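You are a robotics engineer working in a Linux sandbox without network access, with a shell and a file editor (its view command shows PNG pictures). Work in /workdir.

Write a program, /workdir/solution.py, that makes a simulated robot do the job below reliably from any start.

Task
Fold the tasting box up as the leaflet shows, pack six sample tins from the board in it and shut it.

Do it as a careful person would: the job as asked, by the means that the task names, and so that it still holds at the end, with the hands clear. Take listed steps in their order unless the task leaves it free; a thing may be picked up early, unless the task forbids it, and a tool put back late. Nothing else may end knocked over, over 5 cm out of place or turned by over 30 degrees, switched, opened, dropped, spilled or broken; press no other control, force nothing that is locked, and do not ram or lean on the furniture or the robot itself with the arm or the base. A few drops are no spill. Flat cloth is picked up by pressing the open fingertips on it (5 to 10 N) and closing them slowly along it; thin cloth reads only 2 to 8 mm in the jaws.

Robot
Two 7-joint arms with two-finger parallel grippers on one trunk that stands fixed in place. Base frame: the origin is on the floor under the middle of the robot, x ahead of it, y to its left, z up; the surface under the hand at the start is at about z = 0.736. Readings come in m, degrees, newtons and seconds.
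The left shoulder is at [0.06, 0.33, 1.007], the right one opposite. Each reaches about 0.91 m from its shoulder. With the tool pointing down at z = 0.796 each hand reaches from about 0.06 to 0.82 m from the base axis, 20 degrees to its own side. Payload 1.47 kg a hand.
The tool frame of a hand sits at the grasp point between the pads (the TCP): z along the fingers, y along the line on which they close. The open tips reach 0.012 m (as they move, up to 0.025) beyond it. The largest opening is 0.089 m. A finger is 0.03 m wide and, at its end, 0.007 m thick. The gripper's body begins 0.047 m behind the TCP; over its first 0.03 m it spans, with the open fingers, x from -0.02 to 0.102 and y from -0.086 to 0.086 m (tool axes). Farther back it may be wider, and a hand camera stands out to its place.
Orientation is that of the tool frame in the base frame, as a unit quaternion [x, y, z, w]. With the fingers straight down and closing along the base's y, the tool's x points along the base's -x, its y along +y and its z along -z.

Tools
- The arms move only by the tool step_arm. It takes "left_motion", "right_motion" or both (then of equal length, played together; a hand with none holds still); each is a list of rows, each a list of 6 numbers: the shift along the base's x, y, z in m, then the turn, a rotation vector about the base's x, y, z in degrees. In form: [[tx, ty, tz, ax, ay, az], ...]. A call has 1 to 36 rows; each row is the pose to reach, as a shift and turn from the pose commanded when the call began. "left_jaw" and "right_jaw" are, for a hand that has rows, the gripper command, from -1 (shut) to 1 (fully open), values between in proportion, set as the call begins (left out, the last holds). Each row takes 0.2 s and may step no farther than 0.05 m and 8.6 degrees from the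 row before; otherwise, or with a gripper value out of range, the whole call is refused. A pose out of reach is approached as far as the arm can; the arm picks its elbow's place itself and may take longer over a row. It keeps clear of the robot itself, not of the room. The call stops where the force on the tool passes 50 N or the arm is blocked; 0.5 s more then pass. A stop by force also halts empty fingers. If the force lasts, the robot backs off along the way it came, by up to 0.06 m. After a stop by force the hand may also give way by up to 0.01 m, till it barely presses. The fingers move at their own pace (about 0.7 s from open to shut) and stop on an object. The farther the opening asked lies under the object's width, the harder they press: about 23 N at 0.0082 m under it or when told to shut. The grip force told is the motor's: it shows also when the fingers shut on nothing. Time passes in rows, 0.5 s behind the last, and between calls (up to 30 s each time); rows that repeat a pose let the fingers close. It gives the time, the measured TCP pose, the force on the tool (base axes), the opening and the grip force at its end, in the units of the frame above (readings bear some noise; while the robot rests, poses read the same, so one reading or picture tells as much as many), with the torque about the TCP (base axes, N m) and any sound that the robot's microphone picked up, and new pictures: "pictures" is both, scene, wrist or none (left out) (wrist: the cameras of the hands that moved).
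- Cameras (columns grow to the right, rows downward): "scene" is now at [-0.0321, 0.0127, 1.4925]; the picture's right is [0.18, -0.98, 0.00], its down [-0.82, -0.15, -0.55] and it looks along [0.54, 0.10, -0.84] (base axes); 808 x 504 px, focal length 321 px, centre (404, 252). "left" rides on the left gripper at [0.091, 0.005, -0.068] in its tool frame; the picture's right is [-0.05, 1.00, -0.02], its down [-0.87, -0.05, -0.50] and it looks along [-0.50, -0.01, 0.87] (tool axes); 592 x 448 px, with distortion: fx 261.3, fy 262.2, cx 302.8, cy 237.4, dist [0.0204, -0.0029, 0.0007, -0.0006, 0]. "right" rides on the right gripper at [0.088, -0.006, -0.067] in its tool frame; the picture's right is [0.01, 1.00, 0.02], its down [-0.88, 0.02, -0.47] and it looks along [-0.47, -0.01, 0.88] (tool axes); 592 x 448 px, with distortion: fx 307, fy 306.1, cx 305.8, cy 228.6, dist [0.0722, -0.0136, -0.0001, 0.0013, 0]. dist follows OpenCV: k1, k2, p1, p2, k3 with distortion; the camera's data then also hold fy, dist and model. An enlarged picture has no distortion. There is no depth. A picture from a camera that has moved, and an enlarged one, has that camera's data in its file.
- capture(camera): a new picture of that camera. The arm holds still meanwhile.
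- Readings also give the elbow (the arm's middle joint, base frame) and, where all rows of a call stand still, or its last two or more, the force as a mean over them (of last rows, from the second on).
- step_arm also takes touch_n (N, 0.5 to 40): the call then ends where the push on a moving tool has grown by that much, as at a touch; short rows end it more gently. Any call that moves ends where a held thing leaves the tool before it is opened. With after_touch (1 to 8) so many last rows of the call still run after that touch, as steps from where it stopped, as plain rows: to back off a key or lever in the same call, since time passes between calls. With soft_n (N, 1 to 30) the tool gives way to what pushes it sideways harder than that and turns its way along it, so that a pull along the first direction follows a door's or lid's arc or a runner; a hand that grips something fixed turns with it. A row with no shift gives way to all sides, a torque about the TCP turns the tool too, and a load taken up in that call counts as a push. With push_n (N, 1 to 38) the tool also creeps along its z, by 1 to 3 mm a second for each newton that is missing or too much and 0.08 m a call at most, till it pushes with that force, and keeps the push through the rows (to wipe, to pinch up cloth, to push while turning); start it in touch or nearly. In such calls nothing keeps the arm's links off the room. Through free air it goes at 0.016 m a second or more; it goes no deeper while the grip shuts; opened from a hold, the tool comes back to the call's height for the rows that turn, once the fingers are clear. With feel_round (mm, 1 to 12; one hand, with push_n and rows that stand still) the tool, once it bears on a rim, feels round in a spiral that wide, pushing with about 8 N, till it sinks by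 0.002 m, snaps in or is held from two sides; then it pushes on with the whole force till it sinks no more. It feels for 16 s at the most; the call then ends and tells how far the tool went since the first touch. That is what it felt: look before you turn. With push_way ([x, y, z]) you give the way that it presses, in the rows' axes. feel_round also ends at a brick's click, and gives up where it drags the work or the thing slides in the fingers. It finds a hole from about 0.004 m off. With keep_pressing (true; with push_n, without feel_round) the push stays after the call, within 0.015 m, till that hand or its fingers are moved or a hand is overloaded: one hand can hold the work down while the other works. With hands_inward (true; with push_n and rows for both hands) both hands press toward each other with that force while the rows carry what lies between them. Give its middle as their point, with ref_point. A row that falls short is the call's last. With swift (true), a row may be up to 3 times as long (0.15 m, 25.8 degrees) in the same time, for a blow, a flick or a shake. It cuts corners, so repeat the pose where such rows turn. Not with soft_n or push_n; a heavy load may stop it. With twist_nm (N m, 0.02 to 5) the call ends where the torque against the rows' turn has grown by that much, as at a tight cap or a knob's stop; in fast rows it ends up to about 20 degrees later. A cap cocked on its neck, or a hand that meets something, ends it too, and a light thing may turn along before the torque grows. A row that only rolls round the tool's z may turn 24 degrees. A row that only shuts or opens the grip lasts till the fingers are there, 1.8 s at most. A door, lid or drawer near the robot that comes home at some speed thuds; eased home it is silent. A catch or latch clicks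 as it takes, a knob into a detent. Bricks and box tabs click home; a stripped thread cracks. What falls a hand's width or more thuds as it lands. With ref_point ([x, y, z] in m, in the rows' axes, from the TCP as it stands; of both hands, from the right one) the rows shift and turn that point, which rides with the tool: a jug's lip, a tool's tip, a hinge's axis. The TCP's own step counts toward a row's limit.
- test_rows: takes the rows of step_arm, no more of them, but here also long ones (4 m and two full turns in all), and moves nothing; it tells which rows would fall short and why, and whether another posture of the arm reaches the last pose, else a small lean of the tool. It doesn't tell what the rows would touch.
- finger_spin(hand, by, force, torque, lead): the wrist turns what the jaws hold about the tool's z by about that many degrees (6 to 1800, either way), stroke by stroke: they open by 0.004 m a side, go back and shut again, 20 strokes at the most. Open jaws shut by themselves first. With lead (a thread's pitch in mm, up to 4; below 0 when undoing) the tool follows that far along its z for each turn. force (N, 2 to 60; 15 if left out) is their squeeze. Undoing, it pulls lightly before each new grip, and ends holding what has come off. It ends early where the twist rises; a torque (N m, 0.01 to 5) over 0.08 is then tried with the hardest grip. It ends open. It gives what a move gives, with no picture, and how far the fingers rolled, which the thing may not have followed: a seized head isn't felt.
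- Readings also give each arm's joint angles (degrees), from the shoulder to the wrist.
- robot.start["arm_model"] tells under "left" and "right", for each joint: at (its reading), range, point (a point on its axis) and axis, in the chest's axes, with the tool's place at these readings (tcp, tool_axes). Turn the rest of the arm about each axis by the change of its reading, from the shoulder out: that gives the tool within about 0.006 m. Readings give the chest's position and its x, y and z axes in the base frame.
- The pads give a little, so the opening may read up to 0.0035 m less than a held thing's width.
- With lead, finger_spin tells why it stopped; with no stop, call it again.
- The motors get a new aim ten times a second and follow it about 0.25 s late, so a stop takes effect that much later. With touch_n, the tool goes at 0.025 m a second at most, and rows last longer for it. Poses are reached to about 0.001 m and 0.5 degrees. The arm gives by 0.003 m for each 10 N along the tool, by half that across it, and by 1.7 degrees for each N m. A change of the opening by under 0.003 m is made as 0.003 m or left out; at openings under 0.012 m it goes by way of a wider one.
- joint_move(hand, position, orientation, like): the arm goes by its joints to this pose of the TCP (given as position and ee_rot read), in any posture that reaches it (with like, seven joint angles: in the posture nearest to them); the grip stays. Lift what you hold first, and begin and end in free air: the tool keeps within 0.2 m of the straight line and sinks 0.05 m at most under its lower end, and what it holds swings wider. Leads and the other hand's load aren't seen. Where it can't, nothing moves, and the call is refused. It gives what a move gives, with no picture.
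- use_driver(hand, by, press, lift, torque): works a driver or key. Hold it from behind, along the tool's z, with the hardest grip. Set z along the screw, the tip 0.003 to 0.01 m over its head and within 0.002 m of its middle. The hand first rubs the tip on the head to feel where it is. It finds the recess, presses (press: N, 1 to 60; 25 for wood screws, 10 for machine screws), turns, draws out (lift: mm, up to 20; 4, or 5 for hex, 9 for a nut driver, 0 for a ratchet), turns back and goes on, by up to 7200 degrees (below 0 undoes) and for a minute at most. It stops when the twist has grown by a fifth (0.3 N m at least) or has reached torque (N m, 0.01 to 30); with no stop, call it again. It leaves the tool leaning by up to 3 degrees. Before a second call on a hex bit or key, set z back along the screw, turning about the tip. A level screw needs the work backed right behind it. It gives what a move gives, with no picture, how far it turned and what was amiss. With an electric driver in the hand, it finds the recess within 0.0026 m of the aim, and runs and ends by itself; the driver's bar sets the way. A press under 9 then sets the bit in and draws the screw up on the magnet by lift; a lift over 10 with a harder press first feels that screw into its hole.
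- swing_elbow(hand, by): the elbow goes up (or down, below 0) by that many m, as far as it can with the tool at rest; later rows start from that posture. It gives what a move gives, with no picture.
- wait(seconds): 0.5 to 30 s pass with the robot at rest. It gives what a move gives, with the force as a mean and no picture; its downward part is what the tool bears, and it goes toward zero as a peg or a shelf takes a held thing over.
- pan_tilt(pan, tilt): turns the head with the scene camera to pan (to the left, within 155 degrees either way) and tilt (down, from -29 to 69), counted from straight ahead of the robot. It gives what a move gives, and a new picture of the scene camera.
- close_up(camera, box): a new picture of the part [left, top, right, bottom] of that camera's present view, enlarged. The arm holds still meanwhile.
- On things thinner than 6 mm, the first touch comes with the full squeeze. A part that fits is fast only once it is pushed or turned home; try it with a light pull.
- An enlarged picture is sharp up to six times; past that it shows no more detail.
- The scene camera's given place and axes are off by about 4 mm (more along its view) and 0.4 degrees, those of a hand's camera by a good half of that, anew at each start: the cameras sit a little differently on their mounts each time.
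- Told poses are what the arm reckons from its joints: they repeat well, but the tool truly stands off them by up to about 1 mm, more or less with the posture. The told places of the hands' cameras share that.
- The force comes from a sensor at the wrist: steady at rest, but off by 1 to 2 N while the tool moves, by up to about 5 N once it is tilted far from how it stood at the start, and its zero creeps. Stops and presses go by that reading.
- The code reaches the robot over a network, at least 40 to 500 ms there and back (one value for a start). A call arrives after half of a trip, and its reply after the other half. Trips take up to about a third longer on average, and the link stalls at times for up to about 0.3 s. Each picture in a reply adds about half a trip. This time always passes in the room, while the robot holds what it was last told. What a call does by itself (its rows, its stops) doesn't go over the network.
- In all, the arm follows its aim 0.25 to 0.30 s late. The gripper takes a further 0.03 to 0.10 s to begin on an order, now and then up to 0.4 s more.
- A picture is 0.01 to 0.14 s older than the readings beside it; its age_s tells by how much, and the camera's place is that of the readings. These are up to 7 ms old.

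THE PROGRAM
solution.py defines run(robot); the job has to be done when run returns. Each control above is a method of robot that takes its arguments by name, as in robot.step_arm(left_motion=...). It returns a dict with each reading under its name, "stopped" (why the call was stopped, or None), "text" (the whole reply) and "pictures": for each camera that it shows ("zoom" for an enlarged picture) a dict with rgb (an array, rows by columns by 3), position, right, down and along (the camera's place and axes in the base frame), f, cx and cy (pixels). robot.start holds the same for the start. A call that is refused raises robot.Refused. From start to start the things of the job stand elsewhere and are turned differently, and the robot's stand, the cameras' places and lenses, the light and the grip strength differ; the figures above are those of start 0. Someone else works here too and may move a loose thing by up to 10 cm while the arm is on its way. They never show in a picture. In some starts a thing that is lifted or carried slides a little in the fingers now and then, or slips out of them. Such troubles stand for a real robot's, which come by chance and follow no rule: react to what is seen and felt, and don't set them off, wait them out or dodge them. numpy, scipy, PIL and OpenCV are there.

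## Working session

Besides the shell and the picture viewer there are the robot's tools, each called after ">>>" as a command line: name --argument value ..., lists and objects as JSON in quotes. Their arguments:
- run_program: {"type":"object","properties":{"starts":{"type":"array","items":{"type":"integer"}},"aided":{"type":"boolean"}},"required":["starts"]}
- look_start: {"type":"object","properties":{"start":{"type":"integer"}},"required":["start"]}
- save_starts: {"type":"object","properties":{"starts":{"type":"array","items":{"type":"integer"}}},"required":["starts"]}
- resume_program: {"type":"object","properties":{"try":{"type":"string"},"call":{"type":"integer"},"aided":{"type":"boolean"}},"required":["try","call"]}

Start 0 reads:
clock: 0.0
left_position: [0.4346, 0.1594, 1.048]
left_ee_rot: [-0.001, 1.0, 0.0, 0.0]
left_ft_force: [0.0, 0.0, 0.0]
left_wrist_torque: [0.0, 0.0, 0.0]
left_finger_gap: 0.0888
left_gripper_force: 0.0
left_joint angles: [65.1, -16.5, -35.4, 117.2, -9.7, 76.5, -146.9]
left_elbow: [0.07, 0.381, 1.3]
right_position: [0.418, -0.1987, 1.0414]
right_ee_rot: [0.0, 1.0, 0.0, 0.0]
right_ft_force: [0.0, 0.0, 0.0]
right_wrist_torque: [0.0, 0.0, 0.0]
right_finger_gap: 0.0888
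right_gripper_force: 0.0
right_joint angles: [88.4, -36.4, -52.2, 122.2, -28.2, 83.0, -133.9]
right_elbow: [0.0981, -0.479, 1.2619]
chest position: [-0.0, -0.0, 1.007]
chest axes: [[1.0, 0.0005, 0.0], [-0.0005, 1.0, 0.0], [0.0, 0.0, 1.0]]
head pan, tilt: [10.3, 56.6]
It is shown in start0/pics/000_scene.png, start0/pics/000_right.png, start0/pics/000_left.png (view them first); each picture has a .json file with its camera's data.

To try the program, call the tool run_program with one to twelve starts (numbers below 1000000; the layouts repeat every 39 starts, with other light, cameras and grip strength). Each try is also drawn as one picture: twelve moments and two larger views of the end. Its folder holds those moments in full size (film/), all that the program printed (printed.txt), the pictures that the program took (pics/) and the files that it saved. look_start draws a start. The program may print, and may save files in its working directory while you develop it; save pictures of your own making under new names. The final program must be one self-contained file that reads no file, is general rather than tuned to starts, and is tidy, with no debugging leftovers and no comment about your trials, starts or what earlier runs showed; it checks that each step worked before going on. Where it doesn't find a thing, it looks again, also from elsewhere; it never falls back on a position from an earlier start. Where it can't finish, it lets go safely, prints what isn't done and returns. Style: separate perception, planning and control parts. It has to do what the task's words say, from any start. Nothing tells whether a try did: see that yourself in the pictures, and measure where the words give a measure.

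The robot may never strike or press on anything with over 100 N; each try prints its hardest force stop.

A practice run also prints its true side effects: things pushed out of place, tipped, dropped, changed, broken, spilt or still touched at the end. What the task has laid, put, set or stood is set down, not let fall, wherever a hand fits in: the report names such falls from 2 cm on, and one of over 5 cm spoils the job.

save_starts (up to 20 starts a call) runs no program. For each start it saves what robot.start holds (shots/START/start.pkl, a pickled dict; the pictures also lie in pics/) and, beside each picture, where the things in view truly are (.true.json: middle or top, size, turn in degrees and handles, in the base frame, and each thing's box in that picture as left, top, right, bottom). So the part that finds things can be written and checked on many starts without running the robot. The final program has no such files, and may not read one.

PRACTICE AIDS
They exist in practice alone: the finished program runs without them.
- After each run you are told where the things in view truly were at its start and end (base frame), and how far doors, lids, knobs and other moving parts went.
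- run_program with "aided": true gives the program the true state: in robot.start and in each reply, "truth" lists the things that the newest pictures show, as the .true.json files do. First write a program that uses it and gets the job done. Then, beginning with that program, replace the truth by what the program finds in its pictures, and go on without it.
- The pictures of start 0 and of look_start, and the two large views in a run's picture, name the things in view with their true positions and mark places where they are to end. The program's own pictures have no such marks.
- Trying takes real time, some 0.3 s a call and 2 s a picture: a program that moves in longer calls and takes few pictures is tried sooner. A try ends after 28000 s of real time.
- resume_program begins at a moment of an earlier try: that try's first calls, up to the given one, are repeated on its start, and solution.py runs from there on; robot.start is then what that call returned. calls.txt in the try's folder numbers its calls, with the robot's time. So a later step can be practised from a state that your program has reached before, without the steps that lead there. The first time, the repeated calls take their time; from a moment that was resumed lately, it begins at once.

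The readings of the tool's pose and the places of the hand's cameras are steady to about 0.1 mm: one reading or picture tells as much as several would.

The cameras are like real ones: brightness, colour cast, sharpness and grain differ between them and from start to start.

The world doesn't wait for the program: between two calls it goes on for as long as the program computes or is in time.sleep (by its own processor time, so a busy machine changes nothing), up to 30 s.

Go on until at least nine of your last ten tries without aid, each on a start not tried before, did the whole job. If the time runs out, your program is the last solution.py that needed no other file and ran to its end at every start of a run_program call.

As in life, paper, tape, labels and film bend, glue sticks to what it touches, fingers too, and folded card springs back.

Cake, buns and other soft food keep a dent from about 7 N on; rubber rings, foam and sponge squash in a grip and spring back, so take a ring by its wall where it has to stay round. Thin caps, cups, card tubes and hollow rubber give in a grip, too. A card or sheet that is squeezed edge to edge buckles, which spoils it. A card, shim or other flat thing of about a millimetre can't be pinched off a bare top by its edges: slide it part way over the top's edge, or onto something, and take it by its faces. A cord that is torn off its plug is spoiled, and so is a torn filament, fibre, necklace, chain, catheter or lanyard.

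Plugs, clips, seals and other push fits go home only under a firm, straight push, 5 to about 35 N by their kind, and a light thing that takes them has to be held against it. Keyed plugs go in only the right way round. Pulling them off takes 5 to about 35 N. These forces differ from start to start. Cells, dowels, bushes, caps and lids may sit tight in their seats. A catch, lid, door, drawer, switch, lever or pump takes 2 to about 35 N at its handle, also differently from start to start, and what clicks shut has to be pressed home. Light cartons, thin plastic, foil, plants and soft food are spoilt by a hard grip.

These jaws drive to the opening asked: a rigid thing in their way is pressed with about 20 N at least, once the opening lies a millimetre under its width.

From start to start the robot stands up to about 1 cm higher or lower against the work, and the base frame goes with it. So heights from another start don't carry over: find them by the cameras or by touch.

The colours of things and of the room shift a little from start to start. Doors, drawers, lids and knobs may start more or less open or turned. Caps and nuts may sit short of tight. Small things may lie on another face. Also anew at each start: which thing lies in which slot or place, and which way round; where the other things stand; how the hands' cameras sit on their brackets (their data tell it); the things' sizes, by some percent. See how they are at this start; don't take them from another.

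```bash
cd /workdir && ls -laR . | head -50 && cat start0/pics/*.json; nproc; free -g; python3 -V; pip list 2>/dev/null
```

```text
.:
total 16
drwxr-xr-x  4 agent agent 4096 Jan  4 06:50 .
drwxr-xr-x 22 root  root  4096 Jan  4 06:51 ..
drwxr-xr-x  2 agent agent 4096 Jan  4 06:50 pics
drwxr-xr-x  3 agent agent 4096 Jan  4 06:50 start0

./pics:
total 8
drwxr-xr-x 2 agent agent 4096 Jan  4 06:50 .
drwxr-xr-x 4 agent agent 4096 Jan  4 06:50 ..

./start0:
total 12
drwxr-xr-x 3 agent agent 4096 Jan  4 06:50 .
drwxr-xr-x 4 agent agent 4096 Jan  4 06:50 ..
drwxr-xr-x 2 agent agent 4096 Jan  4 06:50 pics

./start0/pics:
total 1476
drwxr-xr-x 2 agent agent   4096 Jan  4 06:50 .
drwxr-xr-x 3 agent agent   4096 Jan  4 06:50 ..
-rw-r--r-- 1 agent agent    277 Jan  1  1970 000_left.json
-rw-r--r-- 1 agent agent 423704 Jan  1  1970 000_left.png
-rw-r--r-- 1 agent agent    280 Jan  1  1970 000_right.json
-rw-r--r-- 1 agent agent 399376 Jan  1  1970 000_right.png
-rw-r--r-- 1 agent agent    199 Jan  1  1970 000_scene.json
-rw-r--r-- 1 agent agent 662294 Jan  1  1970 000_scene.png
{"position": [0.344, 0.1641, 1.1169], "right": [0.0456, 0.9988, 0.0173], "down": [0.8674, -0.0481, 0.4954], "along": [0.4957, -0.0076, -0.8684], "f": 261.3, "cx": 302.8, "cy": 237.4, "fy": 262.2, "dist": [0.0204, -0.0029, 0.0007, -0.0006, 0], "model": "radial", "age_s": 0.027}{"position": [0.3297, -0.2048, 1.1078], "right": [-0.0086, 0.9998, -0.0196], "down": [0.8844, 0.0168, 0.4663], "along": [0.4665, -0.0133, -0.8844], "f": 307.0, "cx": 305.8, "cy": 228.6, "fy": 306.1, "dist": [0.0722, -0.0136, -0.0001, 0.0013, 0], "model": "radial", "age_s": 0.042}{"position": [-0.0321, 0.0127, 1.4925], "right": [0.1799, -0.9837, 0.0], "down": [-0.8217, -0.1502, -0.5498], "along": [0.5408, 0.0989, -0.8353], "f": 320.8, "cx":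 404.0, "cy": 252.0, "age_s": 0.034}2
               total        used        free      shared  buff/cache   available
Mem:               3           0           3           0           0           3
Swap:              0           0           0
Python 3.13.15
```

View /workdir/start0/pics/000_scene.png

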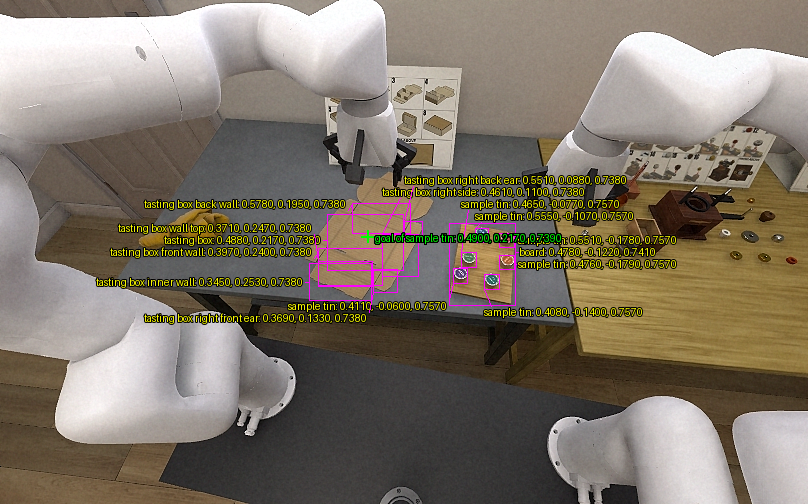

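View /workdir/start0/pics/000_right.png

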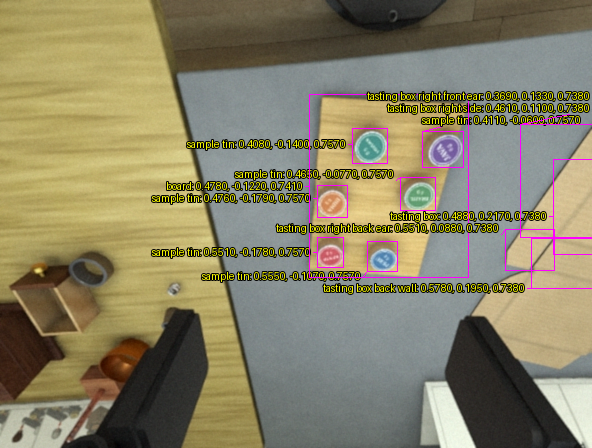

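View /workdir/start0/pics/000_left.png

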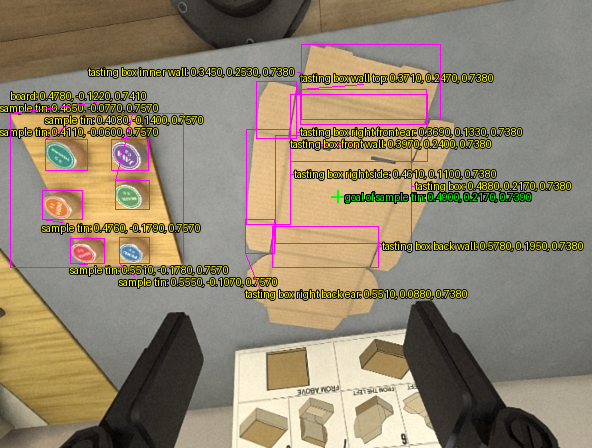

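>>> save_starts --starts '[0,1,2,3,4,5,6,7,8,9,10,11,12,13,14,15,16,17,18,19]'

```text
shots/0: start.pkl, pics/000_scene.true.json, pics/000_right.true.json, pics/000_left.true.json
shots/1: start.pkl, pics/000_scene.true.json, pics/000_right.true.json, pics/000_left.true.json
shots/2: start.pkl, pics/000_scene.true.json, pics/000_right.true.json, pics/000_left.true.json
shots/3: start.pkl, pics/000_scene.true.json, pics/000_right.true.json, pics/000_left.true.json
shots/4: start.pkl, pics/000_scene.true.json, pics/000_right.true.json, pics/000_left.true.json
shots/5: start.pkl, pics/000_scene.true.json, pics/000_right.true.json, pics/000_left.true.json
shots/6: start.pkl, pics/000_scene.true.json, pics/000_right.true.json, pics/000_left.true.json
shots/7: start.pkl, pics/000_scene.true.json, pics/000_right.true.json, pics/000_left.true.json
shots/8: start.pkl, pics/000_scene.true.json, pics/000_right.true.json, pics/000_left.true.json
shots/9: start.pkl, pics/000_scene.true.json, pics/000_right.true.json, pics/000_left.true.json
shots/10: start.pkl, pics/000_scene.true.json, pics/000_right.true.json, pics/000_left.true.json
shots/11: start.pkl, pics/000_scene.true.json, pics/000_right.true.json, pics/000_left.true.json
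shots/12: start.pkl, pics/000_scene.true.json, pics/000_right.true.json, pics/000_left.true.json
shots/13: start.pkl, pics/000_scene.true.json, pics/000_right.true.json, pics/000_left.true.json
shots/14: start.pkl, pics/000_scene.true.json, pics/000_right.true.json, pics/000_left.true.json
shots/15: start.pkl, pics/000_scene.true.json, pics/000_right.true.json, pics/000_left.true.json
shots/16: start.pkl, pics/000_scene.true.json, pics/000_right.true.json, pics/000_left.true.json
shots/17: start.pkl, pics/000_scene.true.json, pics/000_right.true.json, pics/000_left.true.json
shots/18: start.pkl, pics/000_scene.true.json, pics/000_right.true.json, pics/000_left.true.json
shots/19: start.pkl, pics/000_scene.true.json, pics/000_right.true.json, pics/000_left.true.json
```

>>> look_start --start 1

```text
clock: 0.0
left_position: [0.4833, 0.1321, 0.9854]
left_ee_rot: [0.0, 1.0, 0.0, 0.0]
left_ft_force: [0.0, 0.0, 0.0]
left_wrist_torque: [0.0, 0.0, 0.0]
left_finger_gap: 0.0889
left_gripper_force: 0.1
left_joint angles: [20.6, -1.1, 4.5, 115.1, 0.1, 66.0, -155.0]
left_elbow: [0.1019, 0.31, 1.301]
right_position: [0.4148, -0.2047, 1.0561]
right_ee_rot: [-0.001, 1.0, -0.002, 0.0]
right_ft_force: [0.0, 0.0, 0.0]
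right_wrist_torque: [0.0, 0.0, 0.0]
right_finger_gap: 0.0889
right_gripper_force: 0.0
right_joint angles: [90.4, -39.2, -51.8, 120.4, -29.9, 87.0, -132.4]
right_elbow: [0.1018, -0.49, 1.255]
chest position: [0.0001, 0.0, 1.0072]
chest axes: [[1.0, 0.0, 0.0], [0.0, 1.0, 0.0], [0.0, 0.0, 1.0]]
head pan, tilt: [-2.9, 57.5]
pictures: runs/002_start1/pics/000_scene.png, runs/002_start1/pics/000_right.png, runs/002_start1/pics/000_left.png
```

```bash
cd /workdir && cat shots/0/pics/000_scene.true.json; echo; cat shots/0/pics/000_left.true.json; echo; python3 -c "
import pickle
d=pickle.load(open('shots/0/start.pkl','rb'))
for k,v in d.items():
    if k=='pictures':
        for c,p in v.items(): print(c,{a:(b.shape if hasattr(b,'shape') else b) for a,b in p.items()})
    else: print(k,':',v)
"; python3 -c "import cv2,scipy,numpy,PIL; print(cv2.__version__,scipy.__version__,numpy.__version__)"; python3 -c "import matplotlib"; python3 -c "import mujoco"
```

```text
{"time_s": 0.0, "things": [{"name": "tasting box", "centre": [0.488, 0.217, 0.738], "size": [0.173, 0.138, 0.003], "yaw": -104.0, "tilt": 0, "foot_top_z": [0.736, 0.739], "box": [327, 214, 403, 270]}, {"name": "sample tin", "centre": [0.476, -0.179, 0.757], "size": [0.035, 0.035, 0.021], "yaw": -33.0, "tilt": 0, "foot_top_z": [0.746, 0.768], "box": [499, 255, 514, 269]}, {"name": "tasting box inside", "top": [0.49, 0.217, 0.739], "size": [0.146, 0.101], "yaw": -104.0}, {"name": "sample tin", "centre": [0.411, -0.06, 0.757], "size": [0.035, 0.035, 0.021], "yaw": -138.0, "tilt": 0, "foot_top_z": [0.746, 0.768], "box": [453, 268, 467, 283]}, {"name": "sample tin", "centre": [0.551, -0.178, 0.757], "size": [0.035, 0.035, 0.021], "yaw": -73.0, "tilt": 0, "foot_top_z": [0.746, 0.768], "box": [499, 233, 514, 247]}, {"name":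 "sample tin", "centre": [0.408, -0.14, 0.757], "size": [0.035, 0.035, 0.021], "yaw": 45.0, "tilt": 0, "foot_top_z": [0.746, 0.768], "box": [484, 274, 499, 289]}, {"name": "sample tin", "centre": [0.555, -0.107, 0.757], "size": [0.035, 0.035, 0.021], "yaw": -127.0, "tilt": 0, "foot_top_z": [0.746, 0.768], "box": [475, 228, 488, 242]}, {"name": "sample tin", "centre": [0.465, -0.077, 0.757], "size": [0.035, 0.035, 0.021], "yaw": -89.0, "tilt": 0, "foot_top_z": [0.746, 0.768], "box": [461, 252, 476, 267]}, {"name": "tasting box right side", "centre": [0.461, 0.11, 0.738], "moves": "turns", "axis": [-0.97, 0.24, 0.0], "pivot": [0.467, 0.133, 0.738], "now": 0.0, "shut_open": [90.0, 0.0], "box": [382, 234, 418, 276]}, {"name": "board", "centre": [0.478, -0.122, 0.741], "size": [0.157, 0.231, 0.01], "yaw": -93.0, "tilt": 0, "foot_top_z": [0.736, 0.746], "box": [449, 223, 515, 305]}, {"name": "tasting box right front ear", "centre": [0.369, 0.133, 0.738], "handles": [[0.348, 0.143, 0.738]], "moves": "turns", "axis": [0.24, 0.97, 0.0], "pivot": [0.397, 0.125, 0.738], "now": -0.0, "shut_open": [90.0, 0.0], "box": [373, 269, 397, 292]}, {"name": "tasting box front wall", "centre": [0.397, 0.24, 0.738], "moves": "turns", "axis": [0.24, 0.97, 0.0], "pivot": [0.421, 0.234, 0.738], "now": -0.0, "shut_open": [90.0, 0.0], "box": [318, 248, 382, 285]}, {"name": "tasting box wall top", "centre": [0.371, 0.247, 0.738], "moves": "turns", "axis": [0.24, 0.97, 0.0], "pivot": [0.374, 0.246, 0.738], "now": -0.0, "shut_open": [90.0, 0.0], "box": [318, 261, 372, 286]}, {"name": "tasting box inner wall", "centre": [0.345, 0.253, 0.738], "handles": [[0.33, 0.257, 0.738]], "moves": "turns", "axis": [0.24, 0.97, 0.0], "pivot": [0.368, 0.247, 0.738], "now": 0.0, "shut_open": [90.0, 0.0], "box": [309,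 263, 371, 300]}, {"name": "tasting box right back ear", "centre": [0.551, 0.088, 0.738], "handles": [[0.572, 0.087, 0.738]], "moves": "turns", "axis": [-0.24, -0.97, 0.0], "pivot": [0.525, 0.094, 0.738], "now": 0.0, "shut_open": [90.0, 0.0], "box": [404, 221, 422, 239]}, {"name": "tasting box back wall", "centre": [0.578, 0.195, 0.738], "moves": "turns", "axis": [-0.24, -0.97, 0.0], "pivot": [0.555, 0.201, 0.738], "now": -0.0, "shut_open": [90.0, 0.0], "box": [352, 203, 410, 233]}]}
{"time_s": 0.0, "things": [{"name": "tasting box", "centre": [0.488, 0.217, 0.738], "size": [0.173, 0.138, 0.003], "yaw": -104.0, "tilt": 0, "foot_top_z": [0.736, 0.739], "box": [275, 135, 411, 243]}, {"name": "sample tin", "centre": [0.476, -0.179, 0.757], "size": [0.035, 0.035, 0.021], "yaw": -33.0, "tilt": 0, "foot_top_z": [0.746, 0.768], "box": [42, 190, 82, 219]}, {"name": "tasting box inside", "top": [0.49, 0.217, 0.739], "size": [0.146, 0.101], "yaw": -104.0}, {"name": "sample tin", "centre": [0.411, -0.06, 0.757], "size": [0.035, 0.035, 0.021], "yaw": -138.0, "tilt": 0, "foot_top_z": [0.746, 0.768], "box": [111, 139, 148, 170]}, {"name": "sample tin", "centre": [0.551, -0.178, 0.757], "size": [0.035, 0.035, 0.021], "yaw": -73.0, "tilt": 0, "foot_top_z": [0.746, 0.768], "box": [70, 238, 104, 263]}, {"name": "sample tin", "centre": [0.408, -0.14, 0.757], "size": [0.035, 0.035, 0.021], "yaw": 45.0, "tilt": 0, "foot_top_z": [0.746, 0.768], "box": [45, 139, 87, 170]}, {"name": "sample tin", "centre": [0.555, -0.107, 0.757], "size": [0.035, 0.035, 0.021], "yaw": -127.0, "tilt": 0, "foot_top_z": [0.746, 0.768], "box": [119, 237, 149, 263]}, {"name": "sample tin", "centre": [0.465, -0.077, 0.757], "size": [0.035, 0.035, 0.021], "yaw": -89.0, "tilt": 0, "foot_top_z": [0.746, 0.768], "box": [115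, 180, 149, 209]}, {"name": "tasting box right side", "centre": [0.461, 0.11, 0.738], "moves": "turns", "axis": [-0.97, 0.24, 0.0], "pivot": [0.467, 0.133, 0.738], "now": 0.0, "shut_open": [90.0, 0.0], "box": [246, 129, 290, 224]}, {"name": "board", "centre": [0.478, -0.122, 0.741], "size": [0.157, 0.231, 0.01], "yaw": -93.0, "tilt": 0, "foot_top_z": [0.736, 0.746], "box": [10, 113, 183, 267]}, {"name": "tasting box right front ear", "centre": [0.369, 0.133, 0.738], "handles": [[0.348, 0.143, 0.738]], "moves": "turns", "axis": [0.24, 0.97, 0.0], "pivot": [0.397, 0.125, 0.738], "now": -0.0, "shut_open": [90.0, 0.0], "box": [256, 81, 296, 138]}, {"name": "tasting box front wall", "centre": [0.397, 0.24, 0.738], "moves": "turns", "axis": [0.24, 0.97, 0.0], "pivot": [0.421, 0.234, 0.738], "now": -0.0, "shut_open": [90.0, 0.0], "box": [290, 94, 427, 161]}, {"name": "tasting box wall top", "centre": [0.371, 0.247, 0.738], "moves": "turns", "axis": [0.24, 0.97, 0.0], "pivot": [0.374, 0.246, 0.738], "now": -0.0, "shut_open": [90.0, 0.0], "box": [300, 89, 426, 124]}, {"name": "tasting box inner wall", "centre": [0.345, 0.253, 0.738], "handles": [[0.33, 0.257, 0.738]], "moves": "turns", "axis": [0.24, 0.97, 0.0], "pivot": [0.368, 0.247, 0.738], "now": 0.0, "shut_open": [90.0, 0.0], "box": [301, 44, 440, 119]}, {"name": "tasting box right back ear", "centre": [0.551, 0.088, 0.738], "handles": [[0.572, 0.087, 0.738]], "moves": "turns", "axis": [-0.24, -0.97, 0.0], "pivot": [0.525, 0.094, 0.738], "now": 0.0, "shut_open": [90.0, 0.0], "box": [245, 219, 274, 253]}, {"name": "tasting box back wall", "centre": [0.578, 0.195, 0.738], "moves": "turns", "axis": [-0.24, -0.97, 0.0], "pivot": [0.555, 0.201, 0.738], "now": -0.0, "shut_open": [90.0, 0.0], "box": [272, 226, 378, 267]}]}
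stopped : None
text : clock: 0.0
left_position: [0.4346, 0.1594, 1.048]
left_ee_rot: [-0.001, 1.0, 0.0, 0.0]
left_ft_force: [0.0, 0.0, 0.0]
left_wrist_torque: [0.0, 0.0, 0.0]
left_finger_gap: 0.0888
left_gripper_force: 0.0
left_joint angles: [65.1, -16.5, -35.4, 117.2, -9.7, 76.5, -146.9]
left_elbow: [0.07, 0.381, 1.3]
right_position: [0.418, -0.1987, 1.0414]
right_ee_rot: [0.0, 1.0, 0.0, 0.0]
right_ft_force: [0.0, 0.0, 0.0]
right_wrist_torque: [0.0, 0.0, 0.0]
right_finger_gap: 0.0888
right_gripper_force: 0.0
right_joint angles: [88.4, -36.4, -52.2, 122.2, -28.2, 83.0, -133.9]
right_elbow: [0.0981, -0.479, 1.2619]
chest position: [-0.0, -0.0, 1.007]
chest axes: [[1.0, 0.0005, 0.0], [-0.0005, 1.0, 0.0], [0.0, 0.0, 1.0]]
head pan, tilt: [10.3, 56.6]
clock : 0.0
left_position : [0.4346, 0.1594, 1.048]
left_ee_rot : [-0.001, 1.0, 0.0, 0.0]
left_ft_force : [0.0, 0.0, 0.0]
left_wrist_torque : [0.0, 0.0, 0.0]
left_finger_gap : 0.0888
left_gripper_force : 0.0
left_joint angles : [65.1, -16.5, -35.4, 117.2, -9.7, 76.5, -146.9]
left_elbow : [0.07, 0.381, 1.3]
right_position : [0.418, -0.1987, 1.0414]
right_ee_rot : [0.0, 1.0, 0.0, 0.0]
right_ft_force : [0.0, 0.0, 0.0]
right_wrist_torque : [0.0, 0.0, 0.0]
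right_finger_gap : 0.0888
right_gripper_force : 0.0
right_joint angles : [88.4, -36.4, -52.2, 122.2, -28.2, 83.0, -133.9]
right_elbow : [0.0981, -0.479, 1.2619]
chest position : [-0.0, -0.0, 1.007]
chest axes : [[1.0, 0.0005, 0.0], [-0.0005, 1.0, 0.0], [0.0, 0.0, 1.0]]
head pan, tilt : [10.3, 56.6]
scene {'position': (3,), 'right': (3,), 'down': (3,), 'along': (3,), 'f': 320.8, 'cx': 404.0, 'cy': 252.0, 'age_s': 0.034, 'rgb': (504, 808, 3)}
right {'position': (3,), 'right': (3,), 'down': (3,), 'along': (3,), 'f': 307.0, 'cx': 305.8, 'cy': 228.6, 'fy': 306.1, 'dist': (5,), 'model': 'radial', 'age_s': 0.042, 'rgb': (448, 592, 3)}
left {'position': (3,), 'right': (3,), 'down': (3,), 'along': (3,), 'f': 261.3, 'cx': 302.8, 'cy': 237.4, 'fy': 262.2, 'dist': (5,), 'model': 'radial', 'age_s': 0.027, 'rgb': (448, 592, 3)}
arm_model : {'left': {'at': [65.05, -16.52, -35.4, 117.23, -9.75, 76.54, -146.89], 'range': [[-175.0, 175.0], [-116.0, 118.0], [-175.0, 175.0], [-3.0, 181.0], [-175.0, 175.0], [-95.0, 178.0], [-175.0, 175.0]], 'point': [[0.06, 0.33, 0.0], [0.06, 0.33, 0.0], [0.0249, 0.4055, 0.2809], [0.0697, 0.3812, 0.2931], [0.3709, 0.2007, 0.2877], [0.3709, 0.2007, 0.2877], [0.4346, 0.1592, 0.1907]], 'axis': [[0.0, 0.0, -1.0], [0.9067, 0.4218, 0.0], [0.1199, -0.2578, -0.9587], [0.5048, 0.8474, -0.1647], [-0.815, 0.5307, 0.2326], [0.5457, 0.838, 0.0], [-0.0002, 0.0001, 1.0]], 'slides': [False, False, False, False, False, False, False], 'tcp': [0.4347, 0.1592, 0.0409], 'tool_axes': [[-1.0, -0.0008, -0.0002], [-0.0008, 1.0, -0.0001], [0.0002, -0.0001, -1.0]]}, 'right': {'at': [88.43, -36.41, -52.2, 122.23, -28.19, 83.03, -133.92], 'range': [[-175.0, 175.0], [-116.0, 118.0], [-175.0, 175.0], [-3.0, 181.0], [-175.0, 175.0], [-95.0, 178.0], [-175.0, 175.0]], 'point': [[0.06, -0.33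, 0.0], [0.06, -0.33, 0.0], [0.0552, -0.5038, 0.2358], [0.0974, -0.4791, 0.2549], [0.3653, -0.2535, 0.2811], [0.3653, -0.2535, 0.2811], [0.418, -0.1988, 0.1841]], 'axis': [[0.0, 0.0, 1.0], [-0.9996, 0.0274, 0.0], [-0.0163, -0.5933, 0.8048], [-0.5952, 0.6525, 0.469], [0.6883, 0.7152, -0.1215], [-0.7205, 0.6934, 0.0001], [-0.0002, -0.0001, -1.0]], 'slides': [False, False, False, False, False, False, False], 'tcp': [0.4179, -0.1988, 0.0343], 'tool_axes': [[-1.0, -0.0002, 0.0002], [-0.0002, 1.0, -0.0001], [-0.0002, -0.0001, -1.0]]}}
4.12.0 1.16.1 2.3.5Traceback (most recent call last):
  File "<string>", line 1, in <module>
    import matplotlib
ModuleNotFoundError: No module named 'matplotlib'
```

View /workdir/runs/002_start1/pics/000_scene.png

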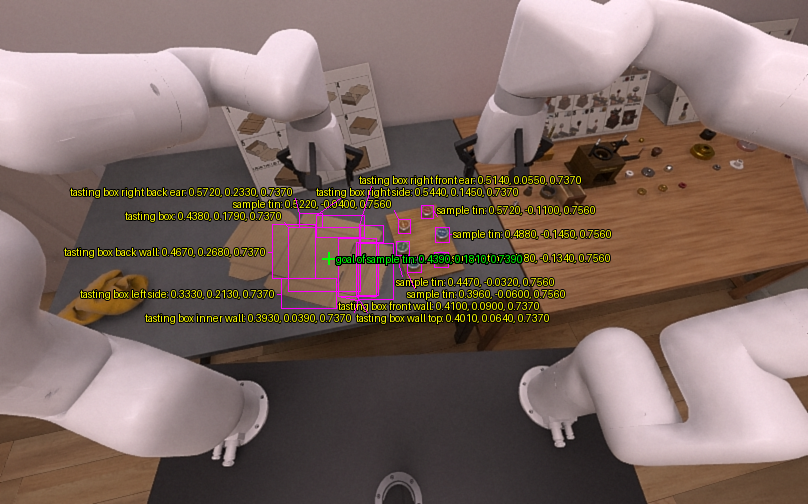

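>>> save_starts --starts '[20,21,22,23,24,25,26,27,28,29,30,31,32,33,34,35,36,37,38,39]'

```text
shots/20: start.pkl, pics/000_scene.true.json, pics/000_right.true.json, pics/000_left.true.json
shots/21: start.pkl, pics/000_scene.true.json, pics/000_right.true.json, pics/000_left.true.json
shots/22: start.pkl, pics/000_scene.true.json, pics/000_right.true.json, pics/000_left.true.json
shots/23: start.pkl, pics/000_scene.true.json, pics/000_right.true.json, pics/000_left.true.json
shots/24: start.pkl, pics/000_scene.true.json, pics/000_right.true.json, pics/000_left.true.json
shots/25: start.pkl, pics/000_scene.true.json, pics/000_right.true.json, pics/000_left.true.json
shots/26: start.pkl, pics/000_scene.true.json, pics/000_right.true.json, pics/000_left.true.json
shots/27: start.pkl, pics/000_scene.true.json, pics/000_right.true.json, pics/000_left.true.json
shots/28: start.pkl, pics/000_scene.true.json, pics/000_right.true.json, pics/000_left.true.json
shots/29: start.pkl, pics/000_scene.true.json, pics/000_right.true.json, pics/000_left.true.json
shots/30: start.pkl, pics/000_scene.true.json, pics/000_right.true.json, pics/000_left.true.json
shots/31: start.pkl, pics/000_scene.true.json, pics/000_right.true.json, pics/000_left.true.json
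shots/32: start.pkl, pics/000_scene.true.json, pics/000_right.true.json, pics/000_left.true.json
shots/33: start.pkl, pics/000_scene.true.json, pics/000_right.true.json, pics/000_left.true.json
shots/34: start.pkl, pics/000_scene.true.json, pics/000_right.true.json, pics/000_left.true.json
shots/35: start.pkl, pics/000_scene.true.json, pics/000_right.true.json, pics/000_left.true.json
shots/36: start.pkl, pics/000_scene.true.json, pics/000_right.true.json, pics/000_left.true.json
shots/37: start.pkl, pics/000_scene.true.json, pics/000_right.true.json, pics/000_left.true.json
shots/38: start.pkl, pics/000_scene.true.json, pics/000_right.true.json, pics/000_left.true.json
shots/39: start.pkl, pics/000_scene.true.json, pics/000_right.true.json, pics/000_left.true.json
```

```bash
cd /workdir && mkdir -p dev view && cat > dev/survey.py <<'E'
import json,glob,pickle,numpy as np,cv2
for s in range(40):
    th={}
    tins=set()
    for c in ['scene','left','right']:
        for t in json.load(open(f'shots/{s}/pics/000_{c}.true.json'))['things']:
            th[t['name']]=t
            if t['name']=='sample tin': tins.add(tuple(t['centre']))
    b=th['tasting box']; fw=th.get('tasting box front wall'); bw=th.get('tasting box back wall')
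    d=np.array(bw['centre'])-np.array(b['centre'])
    print(s,b['centre'],b['size'],b['yaw'],'lid dir %.0f'%np.degrees(np.arctan2(d[1],d[0])),th['tasting box inside']['size'],'board',th['board']['centre'],th['board']['size'],th['board']['yaw'],len(tins),th['sample tin']['size'],[n for n in th if not n.startswith('tasting') and n not in('board','sample tin')])
ims=[pickle.load(open(f'shots/{s}/start.pkl','rb'))['pictures']['scene']['rgb'][40:380,130:630] for s in range(40)]
for k in range(0,40,12):
    sub=ims[k:k+12]
    while len(sub)<12: sub.append(sub[0]*0)
    cv2.imwrite(f'view/sv{k}.png',np.vstack([np.hstack(sub[i:i+4]) for i in (0,4,8)])[...,::-1])
E
python3 dev/survey.py
```

```text
0 [0.488, 0.217, 0.738] [0.173, 0.138, 0.003] -104.0 lid dir -14 [0.146, 0.101] board [0.478, -0.122, 0.741] [0.157, 0.231, 0.01] -93.0 6 [0.035, 0.035, 0.021] []Traceback (most recent call last):
  File "/workdir/dev/survey.py", line 11, in <module>
    print(s,b['centre'],b['size'],b['yaw'],'lid dir %.0f'%np.degrees(np.arctan2(d[1],d[0])),th['tasting box inside']['size'],'board',th['board']['centre'],th['board']['size'],th['board']['yaw'],len(tins),th['sample tin']['size'],[n for n in th if not n.startswith('tasting') and n not in('board','sample tin')])
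                                                                                                                                     ~~^^^^^^^^^
KeyError: 'board'
```

```bash
cd /workdir && sed -i "s/'board',th\['board'\]\['centre'\],th\['board'\]\['size'\],th\['board'\]\['yaw'\]/'board',[th.get('board',{}).get(k) for k in ('centre','size','yaw')]/" dev/survey.py && python3 dev/survey.py; cat shots/1/pics/000_scene.true.json
```

```text
0 [0.488, 0.217, 0.738] [0.173, 0.138, 0.003] -104.0 lid dir -14 [0.146, 0.101] board [[0.478, -0.122, 0.741], [0.157, 0.231, 0.01], -93.0] 6 [0.035, 0.035, 0.021] []
1 [0.438, 0.179, 0.737] [0.173, 0.138, 0.003] -18.0 lid dir 72 [0.146, 0.101] board [None, None, None] 6 [0.035, 0.035, 0.02] []
{"time_s": 0.0, "things": [{"name": "tasting box", "centre": [0.438, 0.179, 0.737], "size": [0.173, 0.138, 0.003], "yaw": -18.0, "tilt": 0, "foot_top_z": [0.736, 0.739], "box": [288, 227, 360, 291]}, {"name": "sample tin", "centre": [0.522, -0.04, 0.756], "size": [0.035, 0.035, 0.02], "yaw": 11.0, "tilt": 0, "foot_top_z": [0.746, 0.766], "box": [398, 219, 410, 233]}, {"name": "tasting box inside", "top": [0.439, 0.181, 0.739], "size": [0.146, 0.101], "yaw": -18.0}, {"name": "sample tin", "centre": [0.447, -0.032, 0.756], "size": [0.035, 0.035, 0.02], "yaw": 165.0, "tilt": 0, "foot_top_z": [0.746, 0.766], "box": [396, 241, 409, 255]}, {"name": "sample tin", "centre": [0.396, -0.06, 0.756], "size": [0.035, 0.035, 0.02], "yaw": -138.0, "tilt": 0, "foot_top_z": [0.746, 0.766], "box": [407, 257, 421, 272]}, {"name": "sample tin", "centre": [0.572, -0.11, 0.756], "size": [0.035, 0.035, 0.02], "yaw": 70.0, "tilt": 0, "foot_top_z": [0.746, 0.766], "box": [421, 205, 433, 218]}, {"name": "sample tin", "centre": [0.488, -0.145, 0.756], "size": [0.035, 0.035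, 0.02], "yaw": -100.0, "tilt": 0, "foot_top_z": [0.746, 0.766], "box": [435, 227, 449, 242]}, {"name": "sample tin", "centre": [0.408, -0.134, 0.756], "size": [0.035, 0.035, 0.02], "yaw": 54.0, "tilt": 0, "foot_top_z": [0.746, 0.766], "box": [434, 252, 448, 267]}, {"name": "tasting box right side", "centre": [0.544, 0.145, 0.737], "moves": "turns", "axis": [-0.31, -0.95, 0.0], "pivot": [0.521, 0.153, 0.737], "now": 0.0, "shut_open": [90.0, 0.0], "box": [316, 215, 364, 237]}, {"name": "tasting box right front ear", "centre": [0.514, 0.055, 0.737], "handles": [[0.503, 0.035, 0.737]], "moves": "turns", "axis": [-0.95, 0.31, 0.0], "pivot": [0.524, 0.082, 0.737], "now": -0.0, "shut_open": [90.0, 0.0], "box": [359, 225, 383, 242]}, {"name": "tasting box front wall", "centre": [0.41, 0.09, 0.737], "moves": "turns", "axis": [-0.95, 0.31, 0.0], "pivot": [0.417, 0.114, 0.737], "now": -0.0, "shut_open": [90.0, 0.0], "box": [338, 238, 376, 296]}, {"name": "tasting box wall top", "centre": [0.401, 0.064, 0.737], "moves": "turns", "axis": [-0.95, 0.31, 0.0], "pivot": [0.402, 0.068, 0.737], "now": -0.0, "shut_open": [90.0, 0.0], "box": [356, 242, 378, 295]}, {"name": "tasting box inner wall", "centre": [0.393, 0.039, 0.737], "handles": [[0.388, 0.024, 0.737]], "moves": "turns", "axis": [-0.95, 0.31, 0.0], "pivot": [0.4, 0.061, 0.737], "now": 0.0, "shut_open": [90.0, 0.0], "box": [358, 243, 393, 299]}, {"name": "tasting box right back ear", "centre": [0.572, 0.233, 0.737], "handles": [[0.574, 0.254, 0.737]], "moves": "turns", "axis": [0.95, -0.31, 0.0], "pivot": [0.565, 0.207, 0.737], "now": 0.0, "shut_open": [90.0, 0.0], "box": [299, 213, 322, 227]}, {"name": "tasting box back wall", "centre": [0.467, 0.268, 0.737], "moves": "turns", "axis": [0.95, -0.31, 0.0], "pivot": [0.46, 0.245,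 0.737], "now": -0.0, "shut_open": [90.0, 0.0], "box": [272, 224, 315, 278]}, {"name": "tasting box left side", "centre": [0.333, 0.213, 0.737], "moves": "turns", "axis": [0.31, 0.95, 0.0], "pivot": [0.356, 0.206, 0.737], "now": 0.0, "shut_open": [90.0, 0.0], "box": [281, 278, 336, 308]}]}Traceback (most recent call last):
  File "/workdir/dev/survey.py", line 10, in <module>
    d=np.array(bw['centre'])-np.array(b['centre'])
               ~~^^^^^^^^^^
TypeError: 'NoneType' object is not subscriptable
```

```bash
cd /workdir && sed -i "s/d=np.array(bw\['centre'\])-np.array(b\['centre'\])/a=np.radians(b['yaw']+90); d=[np.cos(a),np.sin(a)]/" dev/survey.py && python3 dev/survey.py
```

```text
0 [0.488, 0.217, 0.738] [0.173, 0.138, 0.003] -104.0 lid dir -14 [0.146, 0.101] board [[0.478, -0.122, 0.741], [0.157, 0.231, 0.01], -93.0] 6 [0.035, 0.035, 0.021] []
1 [0.438, 0.179, 0.737] [0.173, 0.138, 0.003] -18.0 lid dir 72 [0.146, 0.101] board [None, None, None] 6 [0.035, 0.035, 0.02] []
2 [0.552, 0.159, 0.744] [0.173, 0.138, 0.003] -97.0 lid dir -7 [0.146, 0.101] board [[0.599, -0.129, 0.747], [0.144, 0.24, 0.011], -102.0] 6 [0.036, 0.036, 0.022] []
3 [0.473, 0.099, 0.736] [0.173, 0.138, 0.003] -62.0 lid dir 28 [0.146, 0.101] board [None, None, None] 6 [0.036, 0.036, 0.022] ['burr spring']
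4 [0.473, 0.15, 0.75] [0.173, 0.138, 0.003] 50.0 lid dir 140 [0.146, 0.101] board [None, None, None] 6 [0.035, 0.035, 0.019] ['burr spring']
5 [0.52, 0.067, 0.738] [0.173, 0.138, 0.003] -28.0 lid dir 62 [0.146, 0.101] board [None, None, None] 6 [0.037, 0.037, 0.022] []
6 [0.576, 0.102, 0.736] [0.173, 0.138, 0.003] 7.0 lid dir 97 [0.146, 0.101] board [None, None, None] 6 [0.04, 0.04, 0.021] []
7 [0.524, 0.192, 0.734] [0.173, 0.138, 0.003] -10.0 lid dir 80 [0.146, 0.101] board [[0.615, -0.15, 0.738], [0.147, 0.245, 0.009], -72.0] 6 [0.039, 0.039, 0.021] ['burr spring']
8 [0.48, -0.009, 0.75] [0.173, 0.138, 0.003] 9.0 lid dir 99 [0.146, 0.101] board [None, None, None] 6 [0.036, 0.036, 0.022] []
9 [0.517, 0.327, 0.733] [0.173, 0.138, 0.003] -7.0 lid dir 83 [0.146, 0.101] board [[0.478, -0.02, 0.737], [0.157, 0.236, 0.009], -77.0] 6 [0.036, 0.036, 0.022] []
10 [0.497, 0.179, 0.734] [0.173, 0.138, 0.003] -108.0 lid dir -18 [0.146, 0.101] board [[0.56, -0.157, 0.738], [0.155, 0.241, 0.011], -72.0] 6 [0.037, 0.037, 0.021] ['burr spring']
11 [0.619, 0.048, 0.744] [0.173, 0.138, 0.003] 26.0 lid dir 116 [0.146, 0.101] board [None, None, None] 6 [0.039, 0.039, 0.021] []
12 [0.536, 0.142, 0.744] [0.173, 0.138, 0.003] 18.0 lid dir 108 [0.146, 0.101] board [[0.508, -0.115, 0.747], [0.14, 0.234, 0.009], -90.0] 6 [0.036, 0.036, 0.022] ['burr spring', 'ring burr', 'cone burr']
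13 [0.436, 0.176, 0.751] [0.173, 0.138, 0.003] -83.0 lid dir 7 [0.146, 0.101] board [None, None, None] 6 [0.035, 0.035, 0.021] []
14 [0.518, 0.314, 0.738] [0.173, 0.138, 0.003] -84.0 lid dir 6 [0.146, 0.101] board [None, None, None] 6 [0.037, 0.037, 0.022] []
15 [0.465, 0.139, 0.741] [0.173, 0.138, 0.003] -35.0 lid dir 55 [0.146, 0.101] board [None, None, None] 6 [0.04, 0.04, 0.02] []
16 [0.525, 0.181, 0.75] [0.173, 0.138, 0.003] -62.0 lid dir 28 [0.146, 0.101] board [[0.613, -0.15, 0.753], [0.148, 0.226, 0.01], -66.0] 6 [0.04, 0.04, 0.019] ['burr spring']
17 [0.501, 0.084, 0.74] [0.173, 0.138, 0.003] -85.0 lid dir 5 [0.146, 0.101] board [[0.527, -0.163, 0.744], [0.148, 0.234, 0.01], -84.0] 6 [0.036, 0.036, 0.021] []
18 [0.545, 0.224, 0.748] [0.173, 0.138, 0.003] -22.0 lid dir 68 [0.146, 0.101] board [[0.497, -0.059, 0.752], [0.14, 0.232, 0.01], -113.0] 6 [0.039, 0.039, 0.02] []
19 [0.565, 0.154, 0.747] [0.173, 0.138, 0.003] -95.0 lid dir -5 [0.146, 0.101] board [[0.596, -0.131, 0.751], [0.151, 0.245, 0.011], -103.0] 6 [0.037, 0.037, 0.019] ['burr spring']
20 [0.675, 0.059, 0.737] [0.173, 0.138, 0.003] 35.0 lid dir 125 [0.146, 0.101] board [None, None, None] 6 [0.039, 0.039, 0.021] []
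21 [0.428, 0.338, 0.735] [0.173, 0.138, 0.003] -81.0 lid dir 9 [0.146, 0.101] board [[0.534, 0.052, 0.738], [0.157, 0.222, 0.01], -82.0] 6 [0.037, 0.037, 0.02] []
22 [0.419, 0.236, 0.745] [0.173, 0.138, 0.003] -94.0 lid dir -4 [0.146, 0.101] board [[0.441, -0.017, 0.749], [0.155, 0.231, 0.01], -106.0] 6 [0.036, 0.036, 0.02] []
23 [0.451, 0.254, 0.74] [0.173, 0.138, 0.003] 1.0 lid dir 91 [0.146, 0.101] board [[0.509, -0.077, 0.744], [0.157, 0.224, 0.01], -78.0] 6 [0.038, 0.038, 0.02] []
24 [0.557, 0.282, 0.732] [0.173, 0.138, 0.003] -47.0 lid dir 43 [0.146, 0.101] board [[0.584, -0.064, 0.736], [0.144, 0.231, 0.011], -88.0] 6 [0.037, 0.037, 0.02] []
25 [0.448, 0.067, 0.733] [0.173, 0.138, 0.003] -103.0 lid dir -13 [0.146, 0.101] board [None, None, None] 6 [0.038, 0.038, 0.021] ['burr spring', 'cone burr', 'ring burr']
26 [0.649, 0.114, 0.736] [0.173, 0.138, 0.003] 37.0 lid dir 127 [0.146, 0.101] board [[0.564, -0.174, 0.739], [0.157, 0.223, 0.01], -96.0] 6 [0.036, 0.036, 0.022] []
27 [0.548, 0.193, 0.747] [0.173, 0.138, 0.003] -80.0 lid dir 10 [0.146, 0.101] board [None, None, None] 6 [0.035, 0.035, 0.021] []
28 [0.521, 0.101, 0.732] [0.173, 0.138, 0.003] -41.0 lid dir 49 [0.146, 0.101] board [[0.416, -0.201, 0.735], [0.149, 0.223, 0.01], -105.0] 6 [0.04, 0.04, 0.021] ['burr spring']
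29 [0.537, 0.164, 0.733] [0.173, 0.138, 0.003] -79.0 lid dir 11 [0.146, 0.101] board [[0.563, -0.121, 0.736], [0.149, 0.23, 0.01], -76.0] 6 [0.039, 0.039, 0.023] []
30 [0.439, 0.137, 0.747] [0.173, 0.138, 0.003] -21.0 lid dir 69 [0.146, 0.101] board [[0.553, -0.15, 0.75], [0.142, 0.242, 0.01], -76.0] 6 [0.037, 0.037, 0.02] []
31 [0.554, 0.264, 0.746] [0.173, 0.138, 0.003] -88.0 lid dir 2 [0.146, 0.101] board [None, None, None] 6 [0.036, 0.036, 0.019] []
32 [0.487, -0.03, 0.75] [0.173, 0.138, 0.003] 6.0 lid dir 96 [0.146, 0.101] board [None, None, None] 6 [0.038, 0.038, 0.021] []
33 [0.583, 0.244, 0.736] [0.173, 0.138, 0.003] -113.0 lid dir -23 [0.146, 0.101] board [[0.57, -0.072, 0.739], [0.156, 0.239, 0.009], -99.0] 6 [0.039, 0.039, 0.021] []
34 [0.61, 0.069, 0.736] [0.173, 0.138, 0.003] 19.0 lid dir 109 [0.146, 0.101] board [[0.535, -0.188, 0.739], [0.157, 0.24, 0.01], -107.0] 6 [0.04, 0.04, 0.02] ['burr spring']
35 [0.515, 0.165, 0.743] [0.173, 0.138, 0.003] -25.0 lid dir 65 [0.146, 0.101] board [[0.47, -0.143, 0.747], [0.157, 0.219, 0.01], -79.0] 6 [0.04, 0.04, 0.021] []
36 [0.556, 0.15, 0.747] [0.173, 0.138, 0.003] 36.0 lid dir 126 [0.146, 0.101] board [[0.53, -0.143, 0.75], [0.162, 0.239, 0.011], -83.0] 6 [0.04, 0.04, 0.02] ['burr spring']
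37 [0.464, 0.178, 0.738] [0.173, 0.138, 0.003] -116.0 lid dir -26 [0.146, 0.101] board [[0.539, -0.15, 0.742], [0.147, 0.218, 0.01], -66.0] 6 [0.037, 0.037, 0.021] []
38 [0.429, 0.091, 0.741] [0.173, 0.138, 0.003] -34.0 lid dir 56 [0.146, 0.101] board [None, None, None] 6 [0.039, 0.039, 0.022] ['box leaflet']
39 [0.488, 0.217, 0.738] [0.173, 0.138, 0.003] -104.0 lid dir -14 [0.146, 0.101] board [[0.478, -0.122, 0.741], [0.157, 0.231, 0.01], -93.0] 6 [0.035, 0.035, 0.021] []
```

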